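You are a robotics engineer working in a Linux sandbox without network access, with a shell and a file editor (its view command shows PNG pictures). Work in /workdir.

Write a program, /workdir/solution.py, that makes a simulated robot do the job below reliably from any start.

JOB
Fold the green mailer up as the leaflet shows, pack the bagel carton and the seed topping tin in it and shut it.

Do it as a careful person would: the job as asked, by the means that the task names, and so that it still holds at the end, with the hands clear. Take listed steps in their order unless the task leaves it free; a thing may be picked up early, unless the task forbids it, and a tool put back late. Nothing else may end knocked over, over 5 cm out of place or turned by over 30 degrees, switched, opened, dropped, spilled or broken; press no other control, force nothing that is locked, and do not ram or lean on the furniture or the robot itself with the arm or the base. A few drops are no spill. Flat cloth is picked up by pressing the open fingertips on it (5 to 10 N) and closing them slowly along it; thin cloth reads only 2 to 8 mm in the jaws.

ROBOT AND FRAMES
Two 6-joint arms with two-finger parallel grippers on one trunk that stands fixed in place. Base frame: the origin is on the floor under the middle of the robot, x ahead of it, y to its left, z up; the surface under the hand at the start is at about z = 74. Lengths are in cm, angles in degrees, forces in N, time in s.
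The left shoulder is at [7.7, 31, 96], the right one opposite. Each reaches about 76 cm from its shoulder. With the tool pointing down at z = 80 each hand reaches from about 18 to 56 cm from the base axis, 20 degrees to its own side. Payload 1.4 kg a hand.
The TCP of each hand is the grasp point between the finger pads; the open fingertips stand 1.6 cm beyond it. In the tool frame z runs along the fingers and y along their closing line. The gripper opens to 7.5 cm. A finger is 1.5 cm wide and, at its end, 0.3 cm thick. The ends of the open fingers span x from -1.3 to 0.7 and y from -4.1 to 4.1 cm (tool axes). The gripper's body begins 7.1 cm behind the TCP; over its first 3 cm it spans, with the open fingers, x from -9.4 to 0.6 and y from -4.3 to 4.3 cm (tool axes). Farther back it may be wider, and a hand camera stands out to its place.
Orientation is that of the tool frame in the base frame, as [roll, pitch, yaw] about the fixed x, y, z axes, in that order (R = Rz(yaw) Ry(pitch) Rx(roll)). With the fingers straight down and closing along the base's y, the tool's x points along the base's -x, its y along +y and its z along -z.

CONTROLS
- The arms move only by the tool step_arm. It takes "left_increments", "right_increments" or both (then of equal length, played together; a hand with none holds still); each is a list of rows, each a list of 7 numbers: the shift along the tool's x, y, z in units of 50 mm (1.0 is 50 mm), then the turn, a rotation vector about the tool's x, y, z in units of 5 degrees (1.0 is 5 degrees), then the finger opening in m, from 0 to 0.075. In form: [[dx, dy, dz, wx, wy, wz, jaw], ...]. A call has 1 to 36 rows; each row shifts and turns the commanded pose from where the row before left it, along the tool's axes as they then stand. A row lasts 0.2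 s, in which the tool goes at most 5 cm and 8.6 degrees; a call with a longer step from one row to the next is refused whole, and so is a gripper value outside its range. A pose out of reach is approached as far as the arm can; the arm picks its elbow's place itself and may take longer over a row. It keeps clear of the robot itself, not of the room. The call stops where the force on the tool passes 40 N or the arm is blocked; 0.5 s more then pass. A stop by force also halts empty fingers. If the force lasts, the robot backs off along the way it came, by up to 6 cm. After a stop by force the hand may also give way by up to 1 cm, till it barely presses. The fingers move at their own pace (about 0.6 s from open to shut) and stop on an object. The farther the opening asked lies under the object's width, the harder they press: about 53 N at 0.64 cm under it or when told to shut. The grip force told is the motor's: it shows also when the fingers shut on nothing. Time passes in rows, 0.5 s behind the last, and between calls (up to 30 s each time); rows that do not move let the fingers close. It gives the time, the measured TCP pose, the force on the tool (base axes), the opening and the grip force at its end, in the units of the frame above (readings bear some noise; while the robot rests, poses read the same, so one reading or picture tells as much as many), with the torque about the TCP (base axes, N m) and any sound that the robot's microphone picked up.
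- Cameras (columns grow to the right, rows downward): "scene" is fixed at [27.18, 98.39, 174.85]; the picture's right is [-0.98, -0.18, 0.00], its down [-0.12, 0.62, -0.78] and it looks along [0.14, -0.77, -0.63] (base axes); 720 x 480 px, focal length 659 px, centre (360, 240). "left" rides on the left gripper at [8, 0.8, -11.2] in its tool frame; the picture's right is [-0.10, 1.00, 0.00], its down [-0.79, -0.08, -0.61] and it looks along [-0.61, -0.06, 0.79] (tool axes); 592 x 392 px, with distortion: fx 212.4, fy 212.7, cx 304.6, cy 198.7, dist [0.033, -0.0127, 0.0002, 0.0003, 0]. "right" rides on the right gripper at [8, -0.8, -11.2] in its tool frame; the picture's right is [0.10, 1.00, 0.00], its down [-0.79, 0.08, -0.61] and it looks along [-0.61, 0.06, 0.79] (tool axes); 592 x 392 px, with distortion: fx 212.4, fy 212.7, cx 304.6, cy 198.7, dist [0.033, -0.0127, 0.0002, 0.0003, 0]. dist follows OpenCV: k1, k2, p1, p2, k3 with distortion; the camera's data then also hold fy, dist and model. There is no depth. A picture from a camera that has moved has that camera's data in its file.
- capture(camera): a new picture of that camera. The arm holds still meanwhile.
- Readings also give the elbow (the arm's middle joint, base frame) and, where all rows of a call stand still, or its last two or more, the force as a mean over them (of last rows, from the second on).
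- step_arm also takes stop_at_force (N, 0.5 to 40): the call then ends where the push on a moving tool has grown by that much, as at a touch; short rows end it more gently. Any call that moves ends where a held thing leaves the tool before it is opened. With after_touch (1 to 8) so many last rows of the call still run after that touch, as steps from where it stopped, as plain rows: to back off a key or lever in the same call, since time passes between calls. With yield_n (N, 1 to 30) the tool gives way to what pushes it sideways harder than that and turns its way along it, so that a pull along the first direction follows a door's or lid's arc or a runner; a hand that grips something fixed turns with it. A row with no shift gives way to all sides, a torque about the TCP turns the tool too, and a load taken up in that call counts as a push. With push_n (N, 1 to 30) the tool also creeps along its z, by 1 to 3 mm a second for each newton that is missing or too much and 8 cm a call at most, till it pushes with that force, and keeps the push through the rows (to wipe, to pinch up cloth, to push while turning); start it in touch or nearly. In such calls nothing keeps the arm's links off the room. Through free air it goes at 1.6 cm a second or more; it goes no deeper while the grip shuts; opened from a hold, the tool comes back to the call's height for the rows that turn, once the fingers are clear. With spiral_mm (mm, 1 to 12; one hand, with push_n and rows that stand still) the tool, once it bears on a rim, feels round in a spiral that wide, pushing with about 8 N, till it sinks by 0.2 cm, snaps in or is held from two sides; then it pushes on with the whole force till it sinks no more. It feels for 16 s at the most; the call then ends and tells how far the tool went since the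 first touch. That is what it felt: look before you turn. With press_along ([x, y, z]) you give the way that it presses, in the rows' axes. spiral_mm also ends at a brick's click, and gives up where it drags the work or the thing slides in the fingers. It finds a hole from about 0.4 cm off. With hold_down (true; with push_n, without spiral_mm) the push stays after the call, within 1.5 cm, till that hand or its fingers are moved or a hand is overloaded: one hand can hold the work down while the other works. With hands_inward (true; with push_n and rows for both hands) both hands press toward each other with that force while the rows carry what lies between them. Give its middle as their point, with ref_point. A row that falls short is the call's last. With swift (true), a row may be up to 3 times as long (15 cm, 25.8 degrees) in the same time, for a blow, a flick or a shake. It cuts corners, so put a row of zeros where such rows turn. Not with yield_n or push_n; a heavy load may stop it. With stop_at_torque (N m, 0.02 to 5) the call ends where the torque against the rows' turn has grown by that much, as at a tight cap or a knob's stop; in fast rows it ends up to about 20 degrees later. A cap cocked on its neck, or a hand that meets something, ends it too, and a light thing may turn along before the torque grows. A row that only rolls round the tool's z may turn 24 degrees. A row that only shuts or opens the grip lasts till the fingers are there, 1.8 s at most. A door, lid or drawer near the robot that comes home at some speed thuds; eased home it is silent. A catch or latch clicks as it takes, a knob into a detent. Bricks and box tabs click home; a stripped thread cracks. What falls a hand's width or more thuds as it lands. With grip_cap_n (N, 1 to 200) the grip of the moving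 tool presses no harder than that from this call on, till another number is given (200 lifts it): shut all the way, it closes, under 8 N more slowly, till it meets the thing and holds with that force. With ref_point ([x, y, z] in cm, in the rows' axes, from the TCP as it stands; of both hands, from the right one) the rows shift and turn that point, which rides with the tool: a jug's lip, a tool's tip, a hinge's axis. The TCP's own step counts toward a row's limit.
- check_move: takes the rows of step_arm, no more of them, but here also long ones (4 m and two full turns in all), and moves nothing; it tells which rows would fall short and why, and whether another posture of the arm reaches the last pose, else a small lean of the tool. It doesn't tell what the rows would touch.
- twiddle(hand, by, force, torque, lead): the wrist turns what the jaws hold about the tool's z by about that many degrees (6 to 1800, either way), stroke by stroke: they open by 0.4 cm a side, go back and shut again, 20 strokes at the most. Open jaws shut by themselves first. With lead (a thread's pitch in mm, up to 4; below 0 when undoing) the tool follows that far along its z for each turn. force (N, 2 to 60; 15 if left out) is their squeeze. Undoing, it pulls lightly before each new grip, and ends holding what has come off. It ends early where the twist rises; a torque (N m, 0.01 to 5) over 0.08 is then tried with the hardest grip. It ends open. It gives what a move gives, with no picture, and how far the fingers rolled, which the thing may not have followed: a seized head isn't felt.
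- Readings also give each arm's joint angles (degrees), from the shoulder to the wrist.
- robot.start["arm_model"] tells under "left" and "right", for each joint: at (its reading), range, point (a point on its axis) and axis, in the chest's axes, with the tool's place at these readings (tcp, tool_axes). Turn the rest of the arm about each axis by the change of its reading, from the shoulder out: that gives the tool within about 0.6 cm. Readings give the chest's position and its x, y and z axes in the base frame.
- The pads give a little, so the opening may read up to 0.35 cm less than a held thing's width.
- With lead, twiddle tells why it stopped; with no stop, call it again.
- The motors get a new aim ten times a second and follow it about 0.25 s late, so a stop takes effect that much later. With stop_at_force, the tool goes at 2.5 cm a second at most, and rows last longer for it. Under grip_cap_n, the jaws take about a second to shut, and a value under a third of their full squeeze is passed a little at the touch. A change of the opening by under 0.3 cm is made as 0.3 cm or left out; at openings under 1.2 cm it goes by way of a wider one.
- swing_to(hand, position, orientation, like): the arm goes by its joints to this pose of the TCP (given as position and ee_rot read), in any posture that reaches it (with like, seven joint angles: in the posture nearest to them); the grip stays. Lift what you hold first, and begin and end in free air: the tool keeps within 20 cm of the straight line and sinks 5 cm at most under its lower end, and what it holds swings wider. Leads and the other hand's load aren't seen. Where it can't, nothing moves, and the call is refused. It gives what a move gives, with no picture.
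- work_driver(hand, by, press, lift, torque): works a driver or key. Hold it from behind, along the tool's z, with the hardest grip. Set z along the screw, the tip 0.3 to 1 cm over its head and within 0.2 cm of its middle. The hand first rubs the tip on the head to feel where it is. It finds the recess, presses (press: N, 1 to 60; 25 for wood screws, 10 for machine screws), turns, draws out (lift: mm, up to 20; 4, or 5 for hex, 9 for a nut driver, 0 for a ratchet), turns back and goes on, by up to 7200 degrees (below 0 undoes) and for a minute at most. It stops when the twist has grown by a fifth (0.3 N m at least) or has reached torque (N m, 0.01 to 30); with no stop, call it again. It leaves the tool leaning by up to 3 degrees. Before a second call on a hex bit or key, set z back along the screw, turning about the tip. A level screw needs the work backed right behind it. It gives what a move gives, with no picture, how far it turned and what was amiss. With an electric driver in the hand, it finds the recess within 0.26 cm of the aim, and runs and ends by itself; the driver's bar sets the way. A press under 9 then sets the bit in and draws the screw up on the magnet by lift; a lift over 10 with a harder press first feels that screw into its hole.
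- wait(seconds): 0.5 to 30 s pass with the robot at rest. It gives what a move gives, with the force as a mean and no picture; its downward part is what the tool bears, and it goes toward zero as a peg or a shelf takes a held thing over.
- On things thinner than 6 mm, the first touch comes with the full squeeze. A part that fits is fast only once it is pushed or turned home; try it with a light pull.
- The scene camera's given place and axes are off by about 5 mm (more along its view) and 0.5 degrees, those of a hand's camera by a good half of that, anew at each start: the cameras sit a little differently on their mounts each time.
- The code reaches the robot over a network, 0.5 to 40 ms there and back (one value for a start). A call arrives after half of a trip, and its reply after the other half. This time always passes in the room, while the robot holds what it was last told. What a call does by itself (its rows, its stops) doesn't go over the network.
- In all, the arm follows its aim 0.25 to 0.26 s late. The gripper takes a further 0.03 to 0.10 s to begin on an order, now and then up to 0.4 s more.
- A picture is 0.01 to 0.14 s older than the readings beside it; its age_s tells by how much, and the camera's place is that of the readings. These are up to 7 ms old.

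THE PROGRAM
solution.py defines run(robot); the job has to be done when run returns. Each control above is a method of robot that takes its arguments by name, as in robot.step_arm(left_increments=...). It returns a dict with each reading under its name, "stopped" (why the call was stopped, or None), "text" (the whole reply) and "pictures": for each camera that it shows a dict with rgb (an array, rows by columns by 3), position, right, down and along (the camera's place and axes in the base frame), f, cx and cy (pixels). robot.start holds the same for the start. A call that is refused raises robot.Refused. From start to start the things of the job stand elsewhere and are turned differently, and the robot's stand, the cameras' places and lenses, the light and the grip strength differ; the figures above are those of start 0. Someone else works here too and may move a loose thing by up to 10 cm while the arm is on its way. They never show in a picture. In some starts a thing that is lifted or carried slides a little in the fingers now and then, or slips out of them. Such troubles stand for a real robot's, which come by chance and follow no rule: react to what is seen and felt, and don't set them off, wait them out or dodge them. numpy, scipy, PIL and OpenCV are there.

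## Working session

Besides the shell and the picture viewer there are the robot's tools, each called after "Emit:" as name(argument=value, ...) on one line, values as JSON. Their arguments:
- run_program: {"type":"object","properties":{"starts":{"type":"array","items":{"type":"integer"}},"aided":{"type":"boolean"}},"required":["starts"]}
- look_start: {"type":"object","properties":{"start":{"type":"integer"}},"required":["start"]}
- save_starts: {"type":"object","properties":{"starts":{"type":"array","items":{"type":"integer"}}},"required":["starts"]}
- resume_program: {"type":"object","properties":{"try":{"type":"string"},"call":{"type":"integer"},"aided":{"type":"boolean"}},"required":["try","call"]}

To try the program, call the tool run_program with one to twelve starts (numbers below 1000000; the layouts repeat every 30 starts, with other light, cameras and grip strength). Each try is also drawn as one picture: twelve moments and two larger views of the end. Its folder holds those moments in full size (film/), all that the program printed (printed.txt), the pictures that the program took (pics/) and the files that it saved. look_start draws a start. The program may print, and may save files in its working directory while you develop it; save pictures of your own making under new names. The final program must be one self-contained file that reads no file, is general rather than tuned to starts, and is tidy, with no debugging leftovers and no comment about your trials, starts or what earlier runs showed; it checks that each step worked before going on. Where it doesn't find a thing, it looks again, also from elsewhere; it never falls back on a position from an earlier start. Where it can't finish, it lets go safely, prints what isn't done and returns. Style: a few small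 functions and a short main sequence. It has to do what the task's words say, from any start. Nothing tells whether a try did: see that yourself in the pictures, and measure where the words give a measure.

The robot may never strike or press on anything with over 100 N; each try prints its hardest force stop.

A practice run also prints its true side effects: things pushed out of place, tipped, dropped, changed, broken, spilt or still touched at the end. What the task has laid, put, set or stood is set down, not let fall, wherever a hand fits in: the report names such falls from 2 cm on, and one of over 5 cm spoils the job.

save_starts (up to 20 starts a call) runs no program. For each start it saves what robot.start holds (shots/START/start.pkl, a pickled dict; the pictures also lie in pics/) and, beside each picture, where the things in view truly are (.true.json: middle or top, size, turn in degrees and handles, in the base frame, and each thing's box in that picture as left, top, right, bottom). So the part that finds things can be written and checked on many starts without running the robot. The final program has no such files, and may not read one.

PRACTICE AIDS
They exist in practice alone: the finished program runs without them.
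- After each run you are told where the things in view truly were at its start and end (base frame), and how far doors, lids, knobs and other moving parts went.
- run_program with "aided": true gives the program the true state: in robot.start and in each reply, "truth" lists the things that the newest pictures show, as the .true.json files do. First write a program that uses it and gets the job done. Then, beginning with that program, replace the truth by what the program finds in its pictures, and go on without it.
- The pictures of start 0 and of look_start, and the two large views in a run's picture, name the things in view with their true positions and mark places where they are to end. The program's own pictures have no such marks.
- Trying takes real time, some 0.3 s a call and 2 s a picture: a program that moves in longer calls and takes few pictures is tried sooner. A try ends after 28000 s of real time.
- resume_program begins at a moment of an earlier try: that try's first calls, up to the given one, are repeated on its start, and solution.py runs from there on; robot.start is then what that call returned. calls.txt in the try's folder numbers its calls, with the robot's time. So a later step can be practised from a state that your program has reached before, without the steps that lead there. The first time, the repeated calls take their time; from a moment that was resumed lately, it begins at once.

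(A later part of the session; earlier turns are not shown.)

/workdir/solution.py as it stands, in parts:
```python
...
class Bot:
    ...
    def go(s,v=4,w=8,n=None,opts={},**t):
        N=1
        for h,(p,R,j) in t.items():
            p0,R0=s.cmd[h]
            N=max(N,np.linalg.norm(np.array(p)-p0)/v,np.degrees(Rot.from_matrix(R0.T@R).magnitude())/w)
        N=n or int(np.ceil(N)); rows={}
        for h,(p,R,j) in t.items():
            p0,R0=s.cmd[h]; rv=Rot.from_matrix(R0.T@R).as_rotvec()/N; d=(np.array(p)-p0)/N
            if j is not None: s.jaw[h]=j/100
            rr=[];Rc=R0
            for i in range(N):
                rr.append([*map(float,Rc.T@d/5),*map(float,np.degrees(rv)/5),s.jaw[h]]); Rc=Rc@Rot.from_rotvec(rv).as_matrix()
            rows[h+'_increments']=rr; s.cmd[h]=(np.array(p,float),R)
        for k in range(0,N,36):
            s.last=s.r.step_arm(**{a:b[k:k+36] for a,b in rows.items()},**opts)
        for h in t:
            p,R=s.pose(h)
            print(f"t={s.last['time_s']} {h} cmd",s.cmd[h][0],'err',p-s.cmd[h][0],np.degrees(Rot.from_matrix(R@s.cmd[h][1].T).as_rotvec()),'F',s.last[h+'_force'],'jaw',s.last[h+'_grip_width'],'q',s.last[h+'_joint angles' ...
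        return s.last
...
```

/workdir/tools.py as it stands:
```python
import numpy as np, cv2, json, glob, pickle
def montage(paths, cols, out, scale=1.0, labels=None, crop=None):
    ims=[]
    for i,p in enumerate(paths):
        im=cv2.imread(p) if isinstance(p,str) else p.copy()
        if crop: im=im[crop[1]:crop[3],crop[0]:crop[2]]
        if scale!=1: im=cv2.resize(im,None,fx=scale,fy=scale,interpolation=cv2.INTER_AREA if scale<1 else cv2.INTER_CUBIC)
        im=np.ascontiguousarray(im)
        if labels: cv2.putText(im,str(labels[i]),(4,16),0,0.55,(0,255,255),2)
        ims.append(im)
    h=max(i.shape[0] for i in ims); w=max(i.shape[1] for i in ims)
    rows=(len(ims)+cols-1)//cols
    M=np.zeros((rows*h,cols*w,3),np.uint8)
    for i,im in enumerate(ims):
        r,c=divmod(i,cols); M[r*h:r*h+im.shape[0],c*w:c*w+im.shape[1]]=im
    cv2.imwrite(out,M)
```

View /workdir/tmp/m.png

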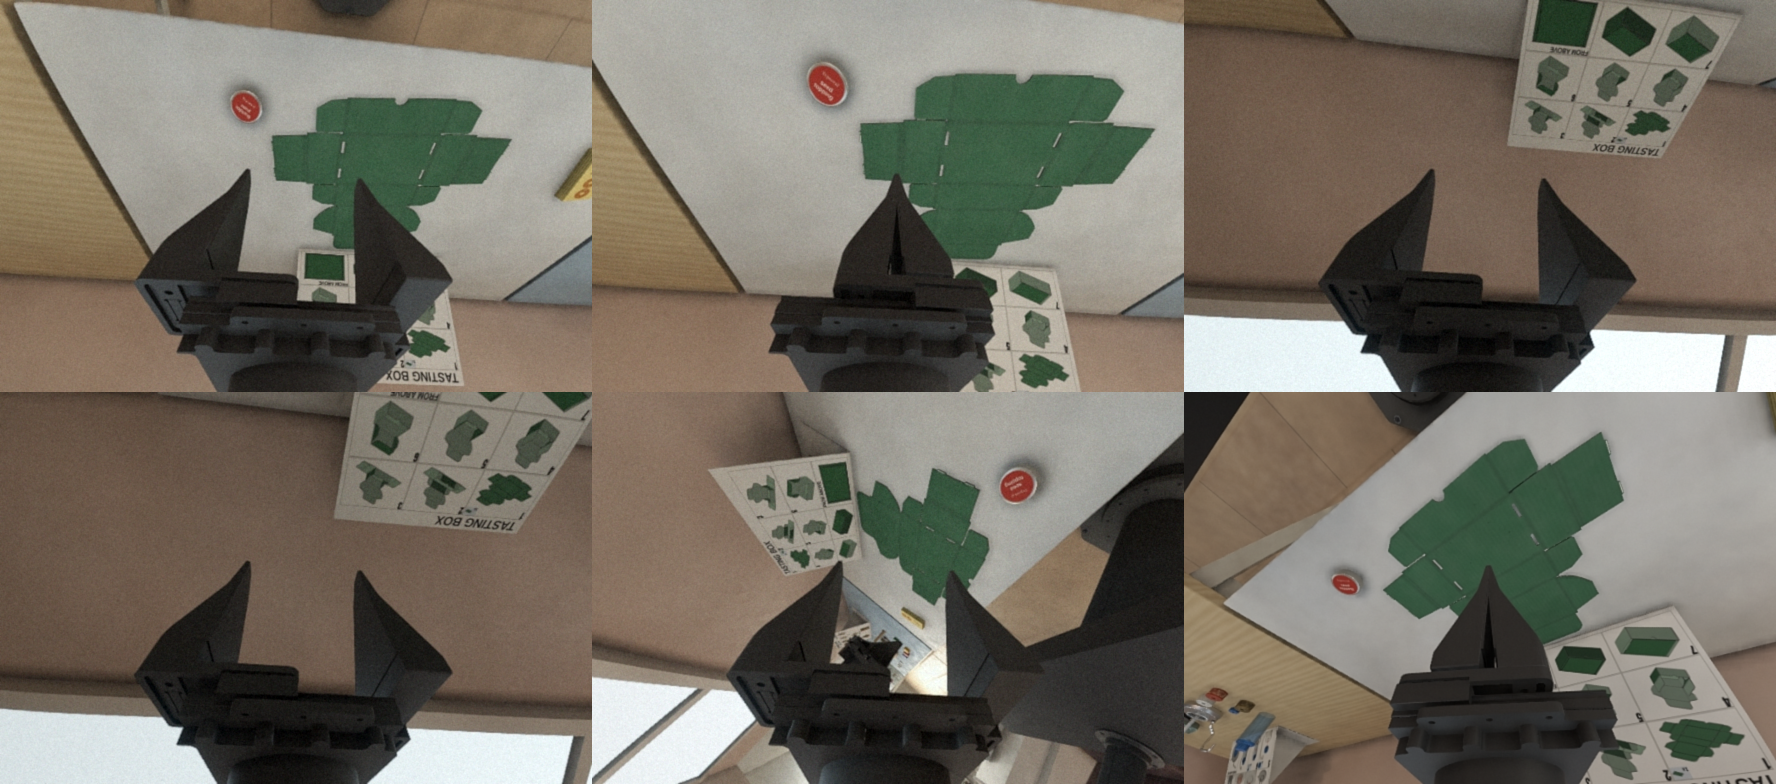

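```bash
cd /workdir; cat > lib0.py <<'EOF'
import numpy as np, cv2, pickle, time
from scipy.spatial.transform import Rotation as Rot
np.set_printoptions(precision=2,suppress=True,linewidth=200)
LOG=open('log.txt','w')
def log(*a): print(*a,file=LOG,flush=True)
def rpy(r): return Rot.from_euler('xyz',r,degrees=True).as_matrix()
def rot(ax,deg): 
    ax=np.array(ax,float); return Rot.from_rotvec(ax/np.linalg.norm(ax)*np.radians(deg)).as_matrix()
def frame(z,x):
    z=np.array(z,float); z/=np.linalg.norm(z); x=np.array(x,float); x-=z*(x@z); x/=np.linalg.norm(x)
    return np.c_[x,np.cross(z,x),z]
X,Y,Z=np.eye(3)
DOWN=frame([0,0,-1],[-1,0,0])
def radial(h,p,pitch=0,roll=0):
    a=np.degrees(np.arctan2(p[1]-(30 if h=='left' else -30),p[0]-6))
    return rot(Z,a)@rot(Y,-pitch)@DOWN@rot(Z,roll)
class Bot:
    def __init__(s,robot):
        s.r=robot; s.last=robot.start; s.n=0
        s.cmd={h:s.pose(h) for h in ('left','right')}; s.jaw={h:s.last[h+'_grip_width']/100 for h in s.cmd}
        s.jaw={h:min(0.075,max(0,v)) for h,v in s.jaw.items()}
    def pose(s,h): return np.array(s.last[h+'_position'],float),rpy(s.last[h+'_ee_rot'])
    def cap(s,c):
        r=s.r.capture(camera=c); s.n+=1
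        if 'truth' in r: log(s.n,'  cap',c,angles(r))
        return r
    def go(s,v=4,w=8,n=None,opts={},**t):
        N=1
        for h,(p,R,j) in t.items():
            p0,R0=s.cmd[h]
            N=max(N,np.linalg.norm(np.array(p)-p0)/v,np.degrees(Rot.from_matrix(R0.T@R).magnitude())/w)
        N=n or int(np.ceil(N)); rows={}
        for h,(p,R,j) in t.items():
            p0,R0=s.cmd[h]; rv=Rot.from_matrix(R0.T@R).as_rotvec()/N; d=(np.array(p)-p0)/N
            if j is not None: s.jaw[h]=j/100
            rr=[];Rc=R0
            for i in range(N):
                rr.append([*map(float,Rc.T@d/5),*map(float,np.degrees(rv)/5),s.jaw[h]]); Rc=Rc@Rot.from_rotvec(rv).as_matrix()
            rows[h+'_increments']=rr; s.cmd[h]=(np.array(p,float),R)
        for k in range(0,N,36):
            s.last=s.r.step_arm(**{a:b[k:k+36] for a,b in rows.items()},**opts); s.n+=1
        for h in t:
            p,R=s.pose(h)
            log(s.n,f"t={s.last['time_s']} {h} cmd",s.cmd[h][0],'err',p-s.cmd[h][0],np.degrees(Rot.from_matrix(R@s.cmd[h][1].T).as_rotvec()).round(1),'F',s.last[h+'_force'],'jaw',s.last[h+'_grip_width'],'q',np.delete(s.last[h+'_joint angles'],2).round(0),s.last['stopped'])
        extra=[l for l in s.last['text'].split('\n') if not l.startswith(('time_s','left_','right_','chest','left joints','right joints'))]
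        if extra: log('   EXTRA',extra)
        if 'truth' in s.last: log('     ',angles(s.last))
        return s.last
def angles(r):
    o=[]
    for t in r['truth']:
        if t['name']=='green mailer': o.append(f"M{t['centre']} {t['yaw']} tilt {t['tilt']}")
        elif abs(t.get('now',0))>0.6: o.append(''.join(w[0] for w in t['name'].split()[2:])+'=%.0f'%t['now'])
    return ' '.join(o)
EOF
cat lib0.py > solution.py; cat >> solution.py <<'EOF'
def run(robot):
    b=Bot(robot)
    P=lambda h,p,pitch=0,roll=0,j=7.5:(p,radial(h,p,pitch,roll),j)
    b.go(right=P('right',[35,-25,95],30),left=P('left',[35,25,95],20))
    b.go(right=P('right',[66,-7,90],55),left=P('left',[30,35,92],0)); b.cap('right')
    b.go(right=P('right',[68,-3,85],60)); b.cap('right')
    b.go(right=P('right',[40,-14,88],50))
    b.go(right=P('right',[36,-9,86],65))
    L=[41,1,85]
    for roll in [0,-45,-90,45,90]:
        b.go(left=P('left',L,0,roll,7.5 if roll else 3)); b.cap('right')
    b.go(left=P('left',L,0,-10,0)); b.cap('right')
    b.go(left=P('left',L,0,80,0)); b.cap('right'); b.cap('scene')
    b.go(left=P('left',[30,30,92],0,0,0),right=P('right',[36,-9,84],0,0,7.5)); b.cap('right')
    b.go(right=P('right',[42,-16,78],0,0,7.5)); b.cap('right')
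    b.go(right=P('right',[42,-3,78],0,0,7.5)); b.cap('right')
EOF
```

```text
(no output)
```

Emit:
run_program(starts=[17])

```text
start 17: the program ran to its end; ended at 33 s after 28 calls; force stops 0; side effects: none; picture: runs/004_start17/film.png
truly, at the start (base frame, cm): green mailer middle [46.4, 2.2, 74.1], turned -86.0 degrees; bagel carton middle [45.0, 44.2, 75.1], turned 13.0 degrees; green mailer inside top [46.8, 2.2, 74.3], turned -86.0 degrees; seed topping tin middle [38.1, -24.6, 74.8], turned 55.0 degrees; green mailer right front ear middle [38.7, -9.9, 74.1], turned to -0.0 degrees (shut 90.0, open 0.0); green mailer left front ear middle [36.9, 13.0, 74.1], turned to -0.0 degrees (shut 90.0, open 0.0); green mailer front wall middle [37.7, 1.5, 74.1], turned to 0.0 degrees (shut 90.0, open 0.0); green mailer left wall top middle [45.2, 18.1, 74.1], turned to 0.0 degrees (shut 90.0, open 0.0); green mailer left inner wall middle [44.9, 21.5, 74.1], turned to 0.0 degrees (shut 90.0, open 0.0); green mailer left outer wall middle [45.5, 14.7, 74.1], turned to -0.0 degrees (shut 90.0, open 0.0); green mailer right outer wall middle [47.4, -10.3, 74.1], turned to -0.0 degrees (shut 90.0, open 0.0); green mailer right wall top middle [47.7, -13.7, 74.1], turned to 0.0 degrees (shut 90.0, open 0.0); green mailer right inner wall middle [47.9, -17.2, 74.1], turned to 0.0 degrees (shut 90.0, open 0.0); green mailer left back ear middle [54.2, 14.3, 74.1], turned to 0.0 degrees (shut 90.0, open 0.0); green mailer right back ear middle [56.0, -8.6, 74.1], turned to 0.0 degrees (shut 90.0, open 0.0); green mailer back wall middle [55.2, 2.9, 74.1], turned to -0.0 degrees (shut 90.0, open 0.0)
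truly, at the end (base frame, cm): green mailer middle [46.4, 2.2, 74.1], turned -86.0 degrees; bagel carton middle [45.0, 44.2, 75.1], turned 13.0 degrees; green mailer inside top [46.8, 2.2, 74.3], turned -86.0 degrees; seed topping tin middle [38.1, -24.6, 74.8], turned 55.0 degrees; green mailer front wall middle [37.7, 1.5, 74.1], turned to 0.0 degrees (shut 90.0, open 0.0); green mailer right front ear middle [38.7, -9.9, 74.1], turned to -0.0 degrees (shut 90.0, open 0.0); green mailer right outer wall middle [47.4, -10.3, 74.1], turned to -0.0 degrees (shut 90.0, open 0.0); green mailer right wall top middle [47.7, -13.7, 74.1], turned to 0.0 degrees (shut 90.0, open 0.0); green mailer back wall middle [55.2, 2.9, 74.1], turned to -0.0 degrees (shut 90.0, open 0.0); green mailer right back ear middle [56.0, -8.6, 74.1], turned to 0.0 degrees (shut 90.0, open 0.0); green mailer right inner wall middle [47.9, -17.2, 74.1], turned to 0.0 degrees (shut 90.0, open 0.0); green mailer left front ear middle [36.9, 13.0, 74.1], turned to -0.0 degrees (shut 90.0, open 0.0); green mailer left outer wall middle [45.5, 14.7, 74.1], turned to -0.0 degrees (shut 90.0, open 0.0); green mailer left back ear middle [54.2, 14.3, 74.1], turned to 0.0 degrees (shut 90.0, open 0.0); green mailer left wall top middle [45.2, 18.1, 74.1], turned to 0.0 degrees (shut 90.0, open 0.0); green mailer lid middle [63.8, 3.5, 74.1], turned to -0.0 degrees (shut 90.0, open 0.0)
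truly, parts that move: green mailer right front ear turns from 90 (shut) to 0 (open) degrees: -0 at the start, -0 to -0 on the way, -0 at the end; green mailer left front ear turns from 90 (shut) to 0 (open) degrees: -0 at the start, -0 to -0 on the way, -0 at the end; green mailer front wall turns from 90 (shut) to 0 (open) degrees: 0 at the start, 0 to 0 on the way, 0 at the end; green mailer left wall top turns from 90 (shut) to 0 (open) degrees: 0 at the start, 0 to 0 on the way, 0 at the end; green mailer left inner wall turns from 90 (shut) to 0 (open) degrees: 0 at the start, 0 to 0 on the way, 0 at the end; green mailer left outer wall turns from 90 (shut) to 0 (open) degrees: -0 at the start, -0 to -0 on the way, -0 at the end; green mailer right outer wall turns from 90 (shut) to 0 (open) degrees: -0 at the start, -0 to -0 on the way, -0 at the end; green mailer right wall top turns from 90 (shut) to 0 (open) degrees: 0 at the start, 0 to 0 on the way, 0 at the end
```

```bash
cd /workdir/runs/004_start17; cut -c1-250 log.txt; ls pics/*.png; cd /workdir;  python3 -c "
from tools import *
fs=sorted(glob.glob('runs/004_start17/pics/*right.png'))[1:]
montage(fs,4,'tmp/m.png',0.8,[f[-13:-4] for f in fs])"
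```

```text
1 t=1.8 right cmd [ 35. -25.  95.] err [-0.3   0.01 -0.16] [-0.4  0.4 -0.3] F [3.5, 1.3, 2.9] jaw 7.5 q [ 10. -13. 125.  38.  91.   0.] None
1 t=1.8 left cmd [35. 25. 95.] err [-0.02 -0.02 -0.15] [0.5 0.9 0.4] F [3.3, -1.6, 0.6] jaw 7.5 q [ 10.  -3. 114.  50.  91.   1.] None
2 t=4.3 right cmd [66. -7. 90.] err [-0.03 -0.68  0.64] [ 0.4 -0.3 -0.8] F [-13.6, -4.3, -0.4] jaw 7.5 q [20. 49. 66.  9. 90.  0.] None
2 t=4.3 left cmd [30. 35. 92.] err [-0.06 -0.04 -0.12] [-0.2 -0.5  0. ] F [-3.0, -2.2, -1.9] jaw 7.5 q [-12.   5. 113.  61.  90.  -0.] None
4 t=5.2 right cmd [68. -3. 85.] err [-0.2  -0.58  0.08] [-0.   0.6 -0.7] F [-6.3, -2.1, 2.6] jaw 7.5 q [23. 60. 62. -2. 90.  0.] None
6 t=7.4 right cmd [ 40. -14.  88.] err [ 0.63  0.16 -0.01] [ 0.4 -0.6 -0.1] F [6.6, 1.8, -3.0] jaw 7.5 q [ 25.   2. 141. -13.  90.   0.] None
7 t=8.5 right cmd [36. -9. 86.] err [0.12 0.1  0.21] [ 0.3 -0.1 -0.2] F [1.1, -1.2, 4.6] jaw 7.5 q [ 35.   5. 159. -50.  90.   0.] None
8 t=11.0 left cmd [41.  1. 85.] err [ 0.24 -0.12  0.38] [-1.1 -0.8  0.2] F [-3.5, 3.3, 0.6] jaw 3.02 q [39. 58. 47. 74. 90.  0.] None
10 t=13.1 left cmd [41.  1. 85.] err [-0.32  0.   -0.74] [ 0.6  1.2 -0.6] F [10.2, -7.5, 0.9] jaw 7.48 q [36. 56. 54. 72. 90. 41.] None
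12 t=14.8 left cmd [41.  1. 85.] err [-0.38  0.15 -0.76] [ 0.7  1.3 -0.8] F [-2.7, 0.7, -0.4] jaw 7.48 q [34. 47. 70. 65. 90. 84.] None
14 t=18.9 left cmd [41.  1. 85.] err [-0.27  0.38 -0.85] [1.1 1.1 0.7] F [-4.8, 6.0, -1.9] jaw 7.48 q [ 43.  56.  54.  72.  90. -41.] None
16 t=20.6 left cmd [41.  1. 85.] err [-0.12  0.32 -0.78] [0.8 0.6 0.7] F [6.8, -6.7, 0.2] jaw 7.48 q [ 45.  47.  70.  64.  90. -84.] None
18 t=23.7 left cmd [41.  1. 85.] err [ 0.08 -0.19  0.37] [-0.5 -0.5 -0.6] F [2.3, -1.9, 0.6] jaw 0.0 q [39. 58. 46. 74. 90.  9.] None
20 t=26.7 left cmd [41.  1. 85.] err [-0.15  0.3  -0.79] [0.9 0.8 0.5] F [9.0, -9.2, -0.9] jaw 0.0 q [ 45.  49.  66.  66.  90. -74.] None
23 t=30.3 left cmd [30. 30. 92.] err [ 0.49  0.01 -0.2 ] [ 0.5 -0.1 -0.6] F [5.9, -2.0, 0.2] jaw 0.0 q [  0.   5. 113.  61.  90.  -0.] None
23 t=30.3 right cmd [36. -9. 84.] err [0.04 0.03 0.24] [ 0.4 -0.6 -0.1] F [-3.3, -2.2, -0.7] jaw 7.5 q [35. 35. 90. 54. 90.  0.] None
25 t=31.4 right cmd [ 42. -16.  78.] err [-0.36  0.06  0.48] [-0.1  0.1  0.1] F [-6.0, -2.7, 1.3] jaw 7.5 q [22. 45. 88. 48. 90.  0.] None
27 t=32.7 right cmd [42. -3. 78.] err [ 0.12 -0.01  0.44] [ 0.7 -0.7 -0.5] F [-10.0, -8.6, 0.2] jaw 7.5 q [37. 60. 60. 60. 90.  0.] None
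pics/000_left.png
pics/000_right.png
pics/000_scene.png
pics/003_right.png
pics/006_right.png
pics/011_right.png
pics/013_right.png
pics/015_right.png
pics/018_right.png
pics/020_right.png
pics/022_right.png
pics/025_right.png
pics/026_scene.png
pics/028_right.png
pics/030_right.png
pics/033_right.png
```

View /workdir/tmp/m.png

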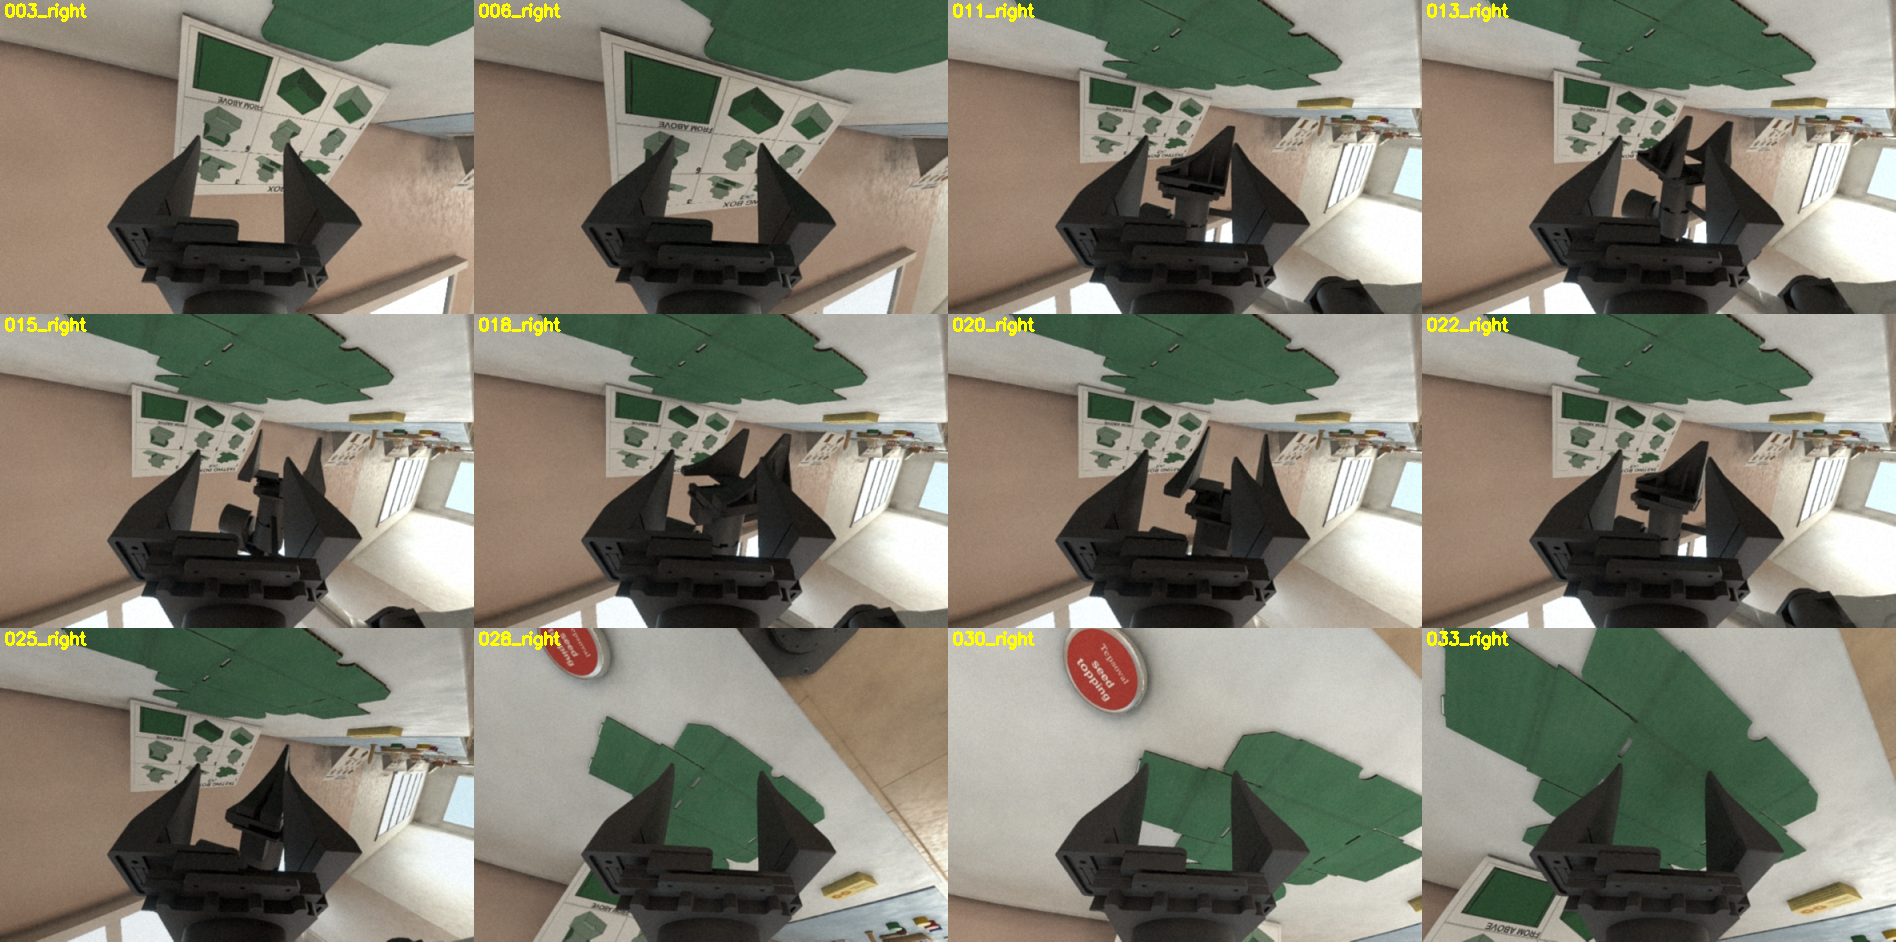

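```bash
cd /workdir;  python3 -c "
from tools import *
d='runs/004_start17/pics/'
ims=[cv2.rotate(cv2.imread(d+f+'_right.png')[130:290,230:400],cv2.ROTATE_180) for f in ['011','015','020','025']]
ims=[(255*(i/255)**0.55).astype(np.uint8) for i in ims]
ims=[cv2.resize(i,None,fx=2.8,fy=2.8,interpolation=cv2.INTER_CUBIC) for i in ims]
s=cv2.imread(d+'026_scene.png'); 
ims2=[cv2.resize(cv2.rotate(cv2.imread(d+'003_right.png')[0:250,210:500],cv2.ROTATE_180),None,fx=3,fy=3,interpolation=cv2.INTER_CUBIC),cv2.resize((255*(s/255)**0.7).astype(np.uint8),None,fx=1.4,fy=1.4,interpolation=cv2.INTER_CUBIC)]
montage(ims,4,'tmp/m.png'); montage(ims2,2,'tmp/l.png',0.9)"
```

```text
(no output)
```

View /workdir/tmp/m.png

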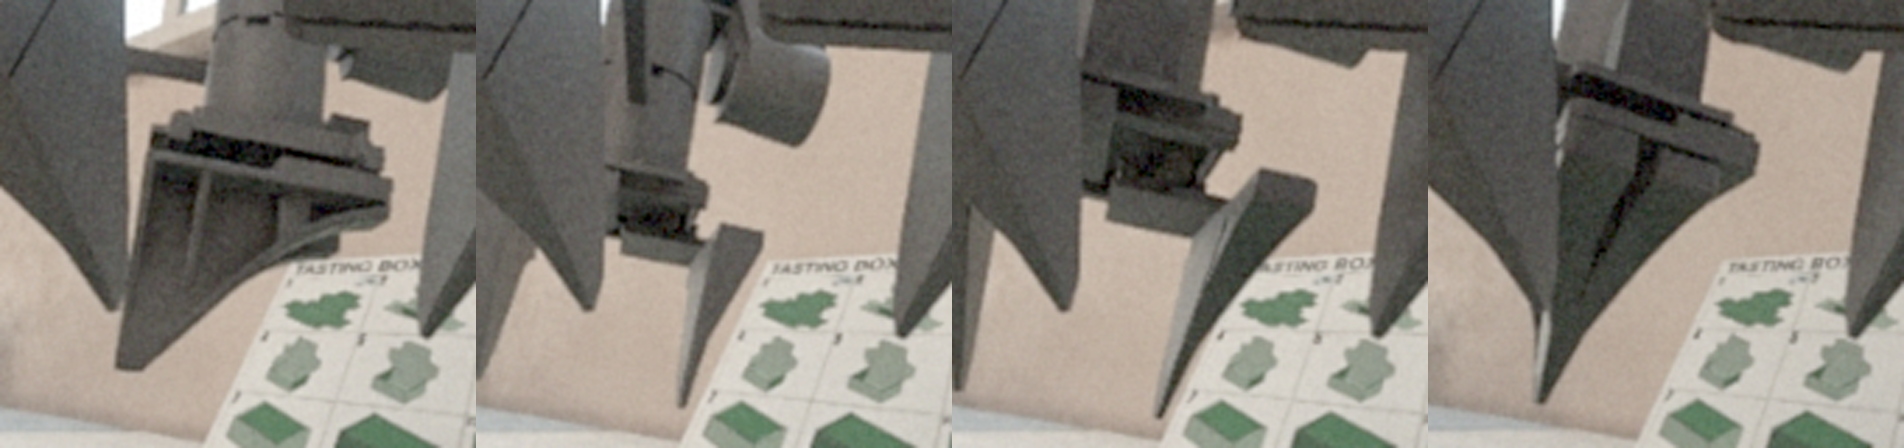

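View /workdir/tmp/l.png

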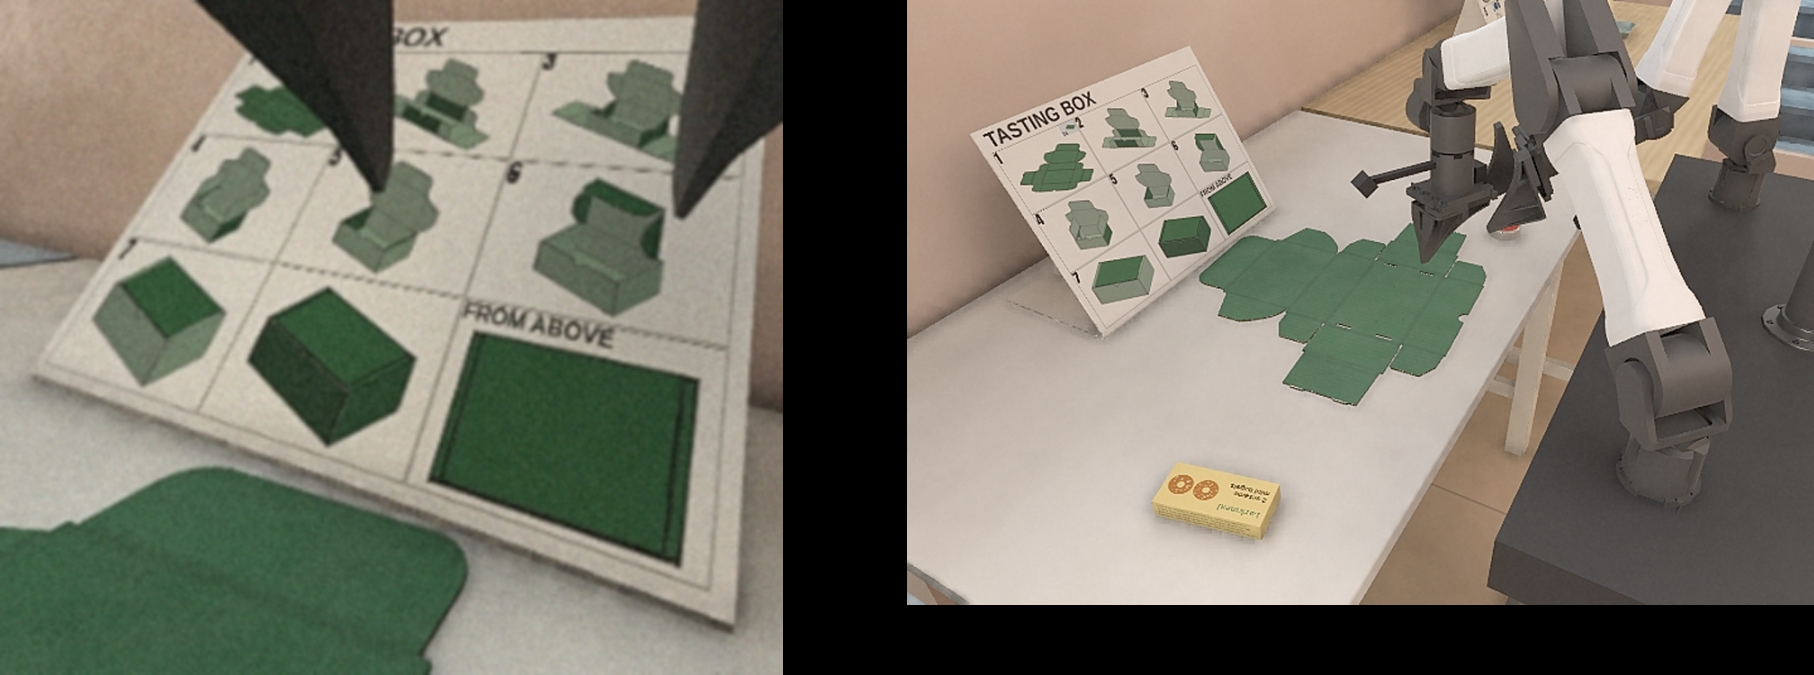

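```bash
cd /workdir; cat >> tools.py <<'EOF'
def truth_of(i):
    T={}
    for c in ['scene','left','right']:
        for t in json.load(open(f'/workdir/shots/{i}/pics/000_{c}.true.json'))['things']: T[t['name']]=t
    return T
def start_of(i): return pickle.load(open(f'/workdir/shots/{i}/start.pkl','rb'))
def loadpic(p):
    d=json.load(open(p[:-4]+'.json'))
    d={k:(np.array(v) if isinstance(v,list) else v) for k,v in d.items()}
    d['rgb']=cv2.imread(p)[:,:,::-1].copy(); return d
def proj(pic,P):
    d=P-pic['position']; z=d@pic['along']; x=d@pic['right']/z; y=d@pic['down']/z
    if 'dist' in pic:
        k1,k2,p1,p2,k3=pic['dist']; r=x*x+y*y; g=1+k1*r+k2*r*r+k3*r**3
        x,y=x*g+2*p1*x*y+p2*(r+2*x*x),y*g+p1*(r+2*y*y)+2*p2*x*y
    return np.stack([pic['cx']+pic['f']*x,pic['cy']+pic.get('fy',pic['f'])*y],-1)
EOF
cat > tmp/templ.py <<'EOF'
import sys; sys.path.insert(0,'/workdir')
from tools import *
S=20
u,v=np.meshgrid(np.arange(-26,26,1/S),np.arange(32,-15,-1/S))
W=[]
for i in [4,2,10,13,17,20,22,23,24,27,28,16,5]:
    m=truth_of(i)['green mailer']; pic=start_of(i)['pictures']['scene']; a=np.radians(m['yaw'])
    P=np.stack([m['centre'][0]+u*np.cos(a)-v*np.sin(a),m['centre'][1]+u*np.sin(a)+v*np.cos(a),0*u+74.2],-1)
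    q=proj(pic,P).astype(np.float32)-0.5
    W.append(cv2.remap(pic['rgb'],q[...,0],q[...,1],cv2.INTER_CUBIC))
def g(w):
    w=w.astype(np.float32); return np.clip((w[...,1]-w[...,0])/(w.sum(-1)+1)*6,0,1)
ref=np.median([g(w) for w in W],0).astype(np.float32)
for it in range(2):
    A=[]
    for w in W:
        H=np.eye(2,3,dtype=np.float32)
        _,H=cv2.findTransformECC(cv2.GaussianBlur(ref,(0,0),4),cv2.GaussianBlur(g(w),(0,0),4),H,cv2.MOTION_EUCLIDEAN,(3,40,1e-5))
        A.append(cv2.warpAffine(w,H,w.shape[1::-1],flags=cv2.INTER_LINEAR|cv2.WARP_INVERSE_MAP))
    ref=np.median([g(w) for w in A],0).astype(np.float32)
M=np.median([a/a[g(a)>0.5].mean()*90 for a in A],0).clip(0,255).astype(np.uint8)
cv2.imwrite('tmp/templ.png',M[...,::-1])
im=cv2.resize(M[...,::-1],None,fx=1.6,fy=1.6,interpolation=cv2.INTER_CUBIC); s=32
for k in range(-26,26,2):
    cv2.putText(im,str(k),((k+26)*s-6,14),0,0.4,(0,0,255),1)
for k in range(-14,32,2): cv2.putText(im,str(k),(2,(32-k)*s+4),0,0.4,(0,0,255),1)
for k in range(-26,26):
    for l in range(-14,32): cv2.circle(im,((k+26)*s,(32-l)*s),1,(0,0,255) if k%2==0 and l%2==0 else (255,255,0),-1)
cv2.imwrite('tmp/m.png',im)
EOF
python3 tmp/templ.py
```

```text
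(no output)
```

View /workdir/tmp/m.png

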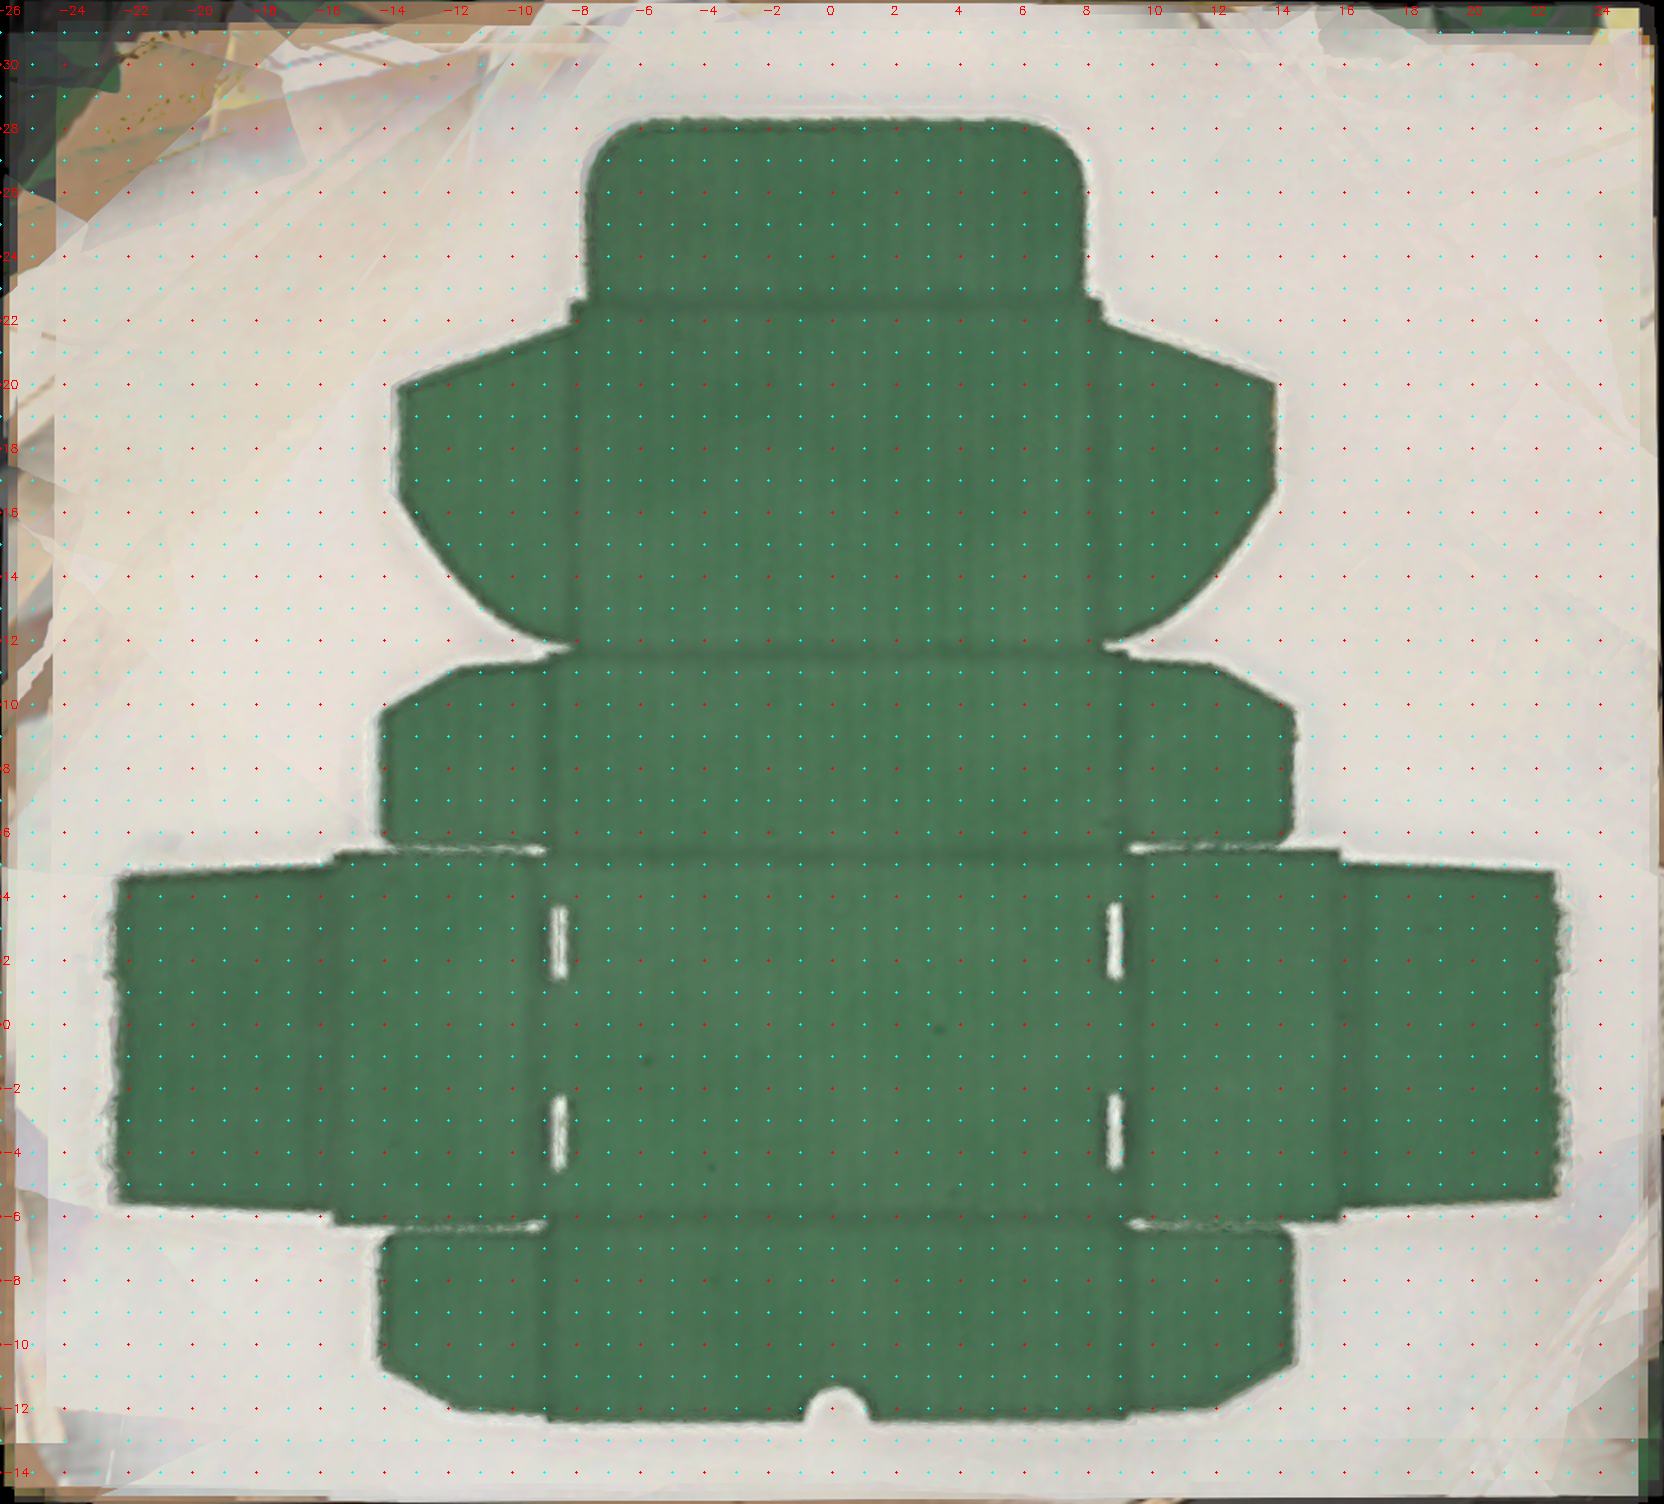

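```bash
cd /workdir; cat >> lib0.py <<'EOF'
def mailer(r):
    m=[t for t in r['truth'] if t['name']=='green mailer'][0]
    Rm=rot(Z,m['yaw']); c=np.array([*m['centre'][:2],74.0])
    return c,Rm
def lean(d,deg,xdir):
    d=np.array(d,float); d/=np.linalg.norm(d); a=np.radians(deg)
    return frame(-Z*np.cos(a)+d*np.sin(a),xdir)
def tip(p,R,j=0,side=0): return (np.array(p)-R@[0.1,side*(j/2+0.15),1.6],R,j)
EOF
cat lib0.py > solution.py; cat >> solution.py <<'EOF'
def run(robot):
    b=Bot(robot); c,Rm=mailer(robot.start); W=lambda u,v,w: c+Rm@[u,v,w]; U,V=Rm[:,0],Rm[:,1]
    RL=radial('left',W(-4,0,0),15)
    RR=lean(-U,35,-V)
    sd=1 if (RR[:,1]@Z)<0 else -1
    b.go(left=tip(W(-4,0,8),RL),right=tip(W(25,0,8),RR,7.5,sd))
    b.cap('left'); b.cap('right')
    for z in [2,1,0.5,0,-0.5,-1,-1.5]:
        b.go(left=tip(W(-4,0,z),RL),right=tip(W(25,0,max(z,-0.5)),RR,7.5,sd))
    b.cap('right')
    for u in [24,23,22.5,22,21.5]:
        b.go(right=tip(W(u,0,-0.5),RR,7.5,sd))
    b.cap('right')
    for u,z in [(21.5,0),(21.5,0.5),(21.5,1),(21.5,1.5),(21,2),(20,2),(19,2)]:
        b.go(right=tip(W(u,0,z),RR,7.5,sd))
    b.cap('right');b.cap('left')
    b.go(right=tip(W(25,0,1),RR,7.5,sd))
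    b.cap('right')
EOF
```

```text
(no output)
```

Emit:
run_program(starts=[1], aided=true)

```text
start 1: the program ran to its end; ended at 18 s after 28 calls; force stops 0; side effects: post box is still touched; picture: runs/005_start1/film.png
truly, at the start (base frame, cm): green mailer middle [37.5, -7.0, 74.1], turned -91.0 degrees; bagel carton middle [49.2, 28.5, 75.1], turned 33.0 degrees; green mailer inside top [37.9, -7.0, 74.3], turned -91.0 degrees; seed topping tin middle [47.7, -26.5, 74.8], turned -11.0 degrees; green mailer right inner wall middle [37.3, -26.4, 74.1], turned to 0.0 degrees (shut 90.0, open 0.0); green mailer right wall top middle [37.3, -23.0, 74.1], turned to 0.0 degrees (shut 90.0, open 0.0); green mailer right front ear middle [28.7, -18.4, 74.1], turned to -0.0 degrees (shut 90.0, open 0.0); green mailer left inner wall middle [37.7, 12.4, 74.1], turned to 0.0 degrees (shut 90.0, open 0.0); green mailer right outer wall middle [37.3, -19.5, 74.1], turned to -0.0 degrees (shut 90.0, open 0.0); green mailer left wall top middle [37.7, 9.0, 74.1], turned to 0.0 degrees (shut 90.0, open 0.0); green mailer right back ear middle [46.0, -18.6, 74.1], turned to 0.0 degrees (shut 90.0, open 0.0)
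truly, at the end (base frame, cm): green mailer middle [37.5, -7.0, 74.1], turned -91.0 degrees; bagel carton middle [49.2, 28.5, 75.1], turned 33.0 degrees; green mailer inside top [37.9, -7.0, 74.3], turned -91.0 degrees; seed topping tin middle [47.7, -26.5, 74.8], turned -11.0 degrees; green mailer right inner wall middle [37.3, -26.4, 74.1], turned to 0.0 degrees (shut 90.0, open 0.0); green mailer left outer wall middle [37.6, 5.5, 74.1], turned to 0.0 degrees (shut 90.0, open 0.0); green mailer right wall top middle [37.3, -23.0, 74.1], turned to -0.0 degrees (shut 90.0, open 0.0); green mailer back wall middle [46.3, -7.1, 74.1], turned to -0.0 degrees (shut 90.0, open 0.0); green mailer front wall middle [28.7, -6.9, 74.2], turned to 0.0 degrees (shut 90.0, open 0.0); green mailer left back ear middle [46.3, 4.4, 74.2], turned to 0.0 degrees (shut 90.0, open 0.0); green mailer right outer wall middle [37.3, -19.5, 74.1], turned to -0.0 degrees (shut 90.0, open 0.0); green mailer left wall top middle [37.7, 9.0, 74.2], turned to -0.0 degrees (shut 90.0, open 0.0); green mailer left front ear middle [29.0, 4.6, 74.2], turned to 0.0 degrees (shut 90.0, open 0.0); green mailer left inner wall middle [37.7, 12.4, 74.2], turned to -0.0 degrees (shut 90.0, open 0.0); green mailer right back ear middle [46.0, -18.6, 74.2], turned to 0.0 degrees (shut 90.0, open 0.0); green mailer right front ear middle [28.7, -18.4, 74.2], turned to 0.0 degrees (shut 90.0, open 0.0)
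truly, parts that move: green mailer right inner wall turns from 90 (shut) to 0 (open) degrees: 0 at the start, 0 to 0 on the way, 0 at the end; green mailer right wall top turns from 90 (shut) to 0 (open) degrees: 0 at the start, 0 to 0 on the way, -0 at the end; green mailer right front ear turns from 90 (shut) to 0 (open) degrees: -0 at the start, -0 to -0 on the way, 0 at the end; green mailer left inner wall turns from 90 (shut) to 0 (open) degrees: 0 at the start, 0 to 0 on the way, -0 at the end; green mailer right outer wall turns from 90 (shut) to 0 (open) degrees: -0 at the start, -0 to -0 on the way, -0 at the end; green mailer left wall top turns from 90 (shut) to 0 (open) degrees: 0 at the start, 0 to 0 on the way, -0 at the end; green mailer right back ear turns from 90 (shut) to 0 (open) degrees: 0 at the start, 0 to 0 on the way, 0 at the end; green mailer left outer wall turns from 90 (shut) to 0 (open) degrees: -0 at the start, -0 to -0 on the way, 0 at the end
```

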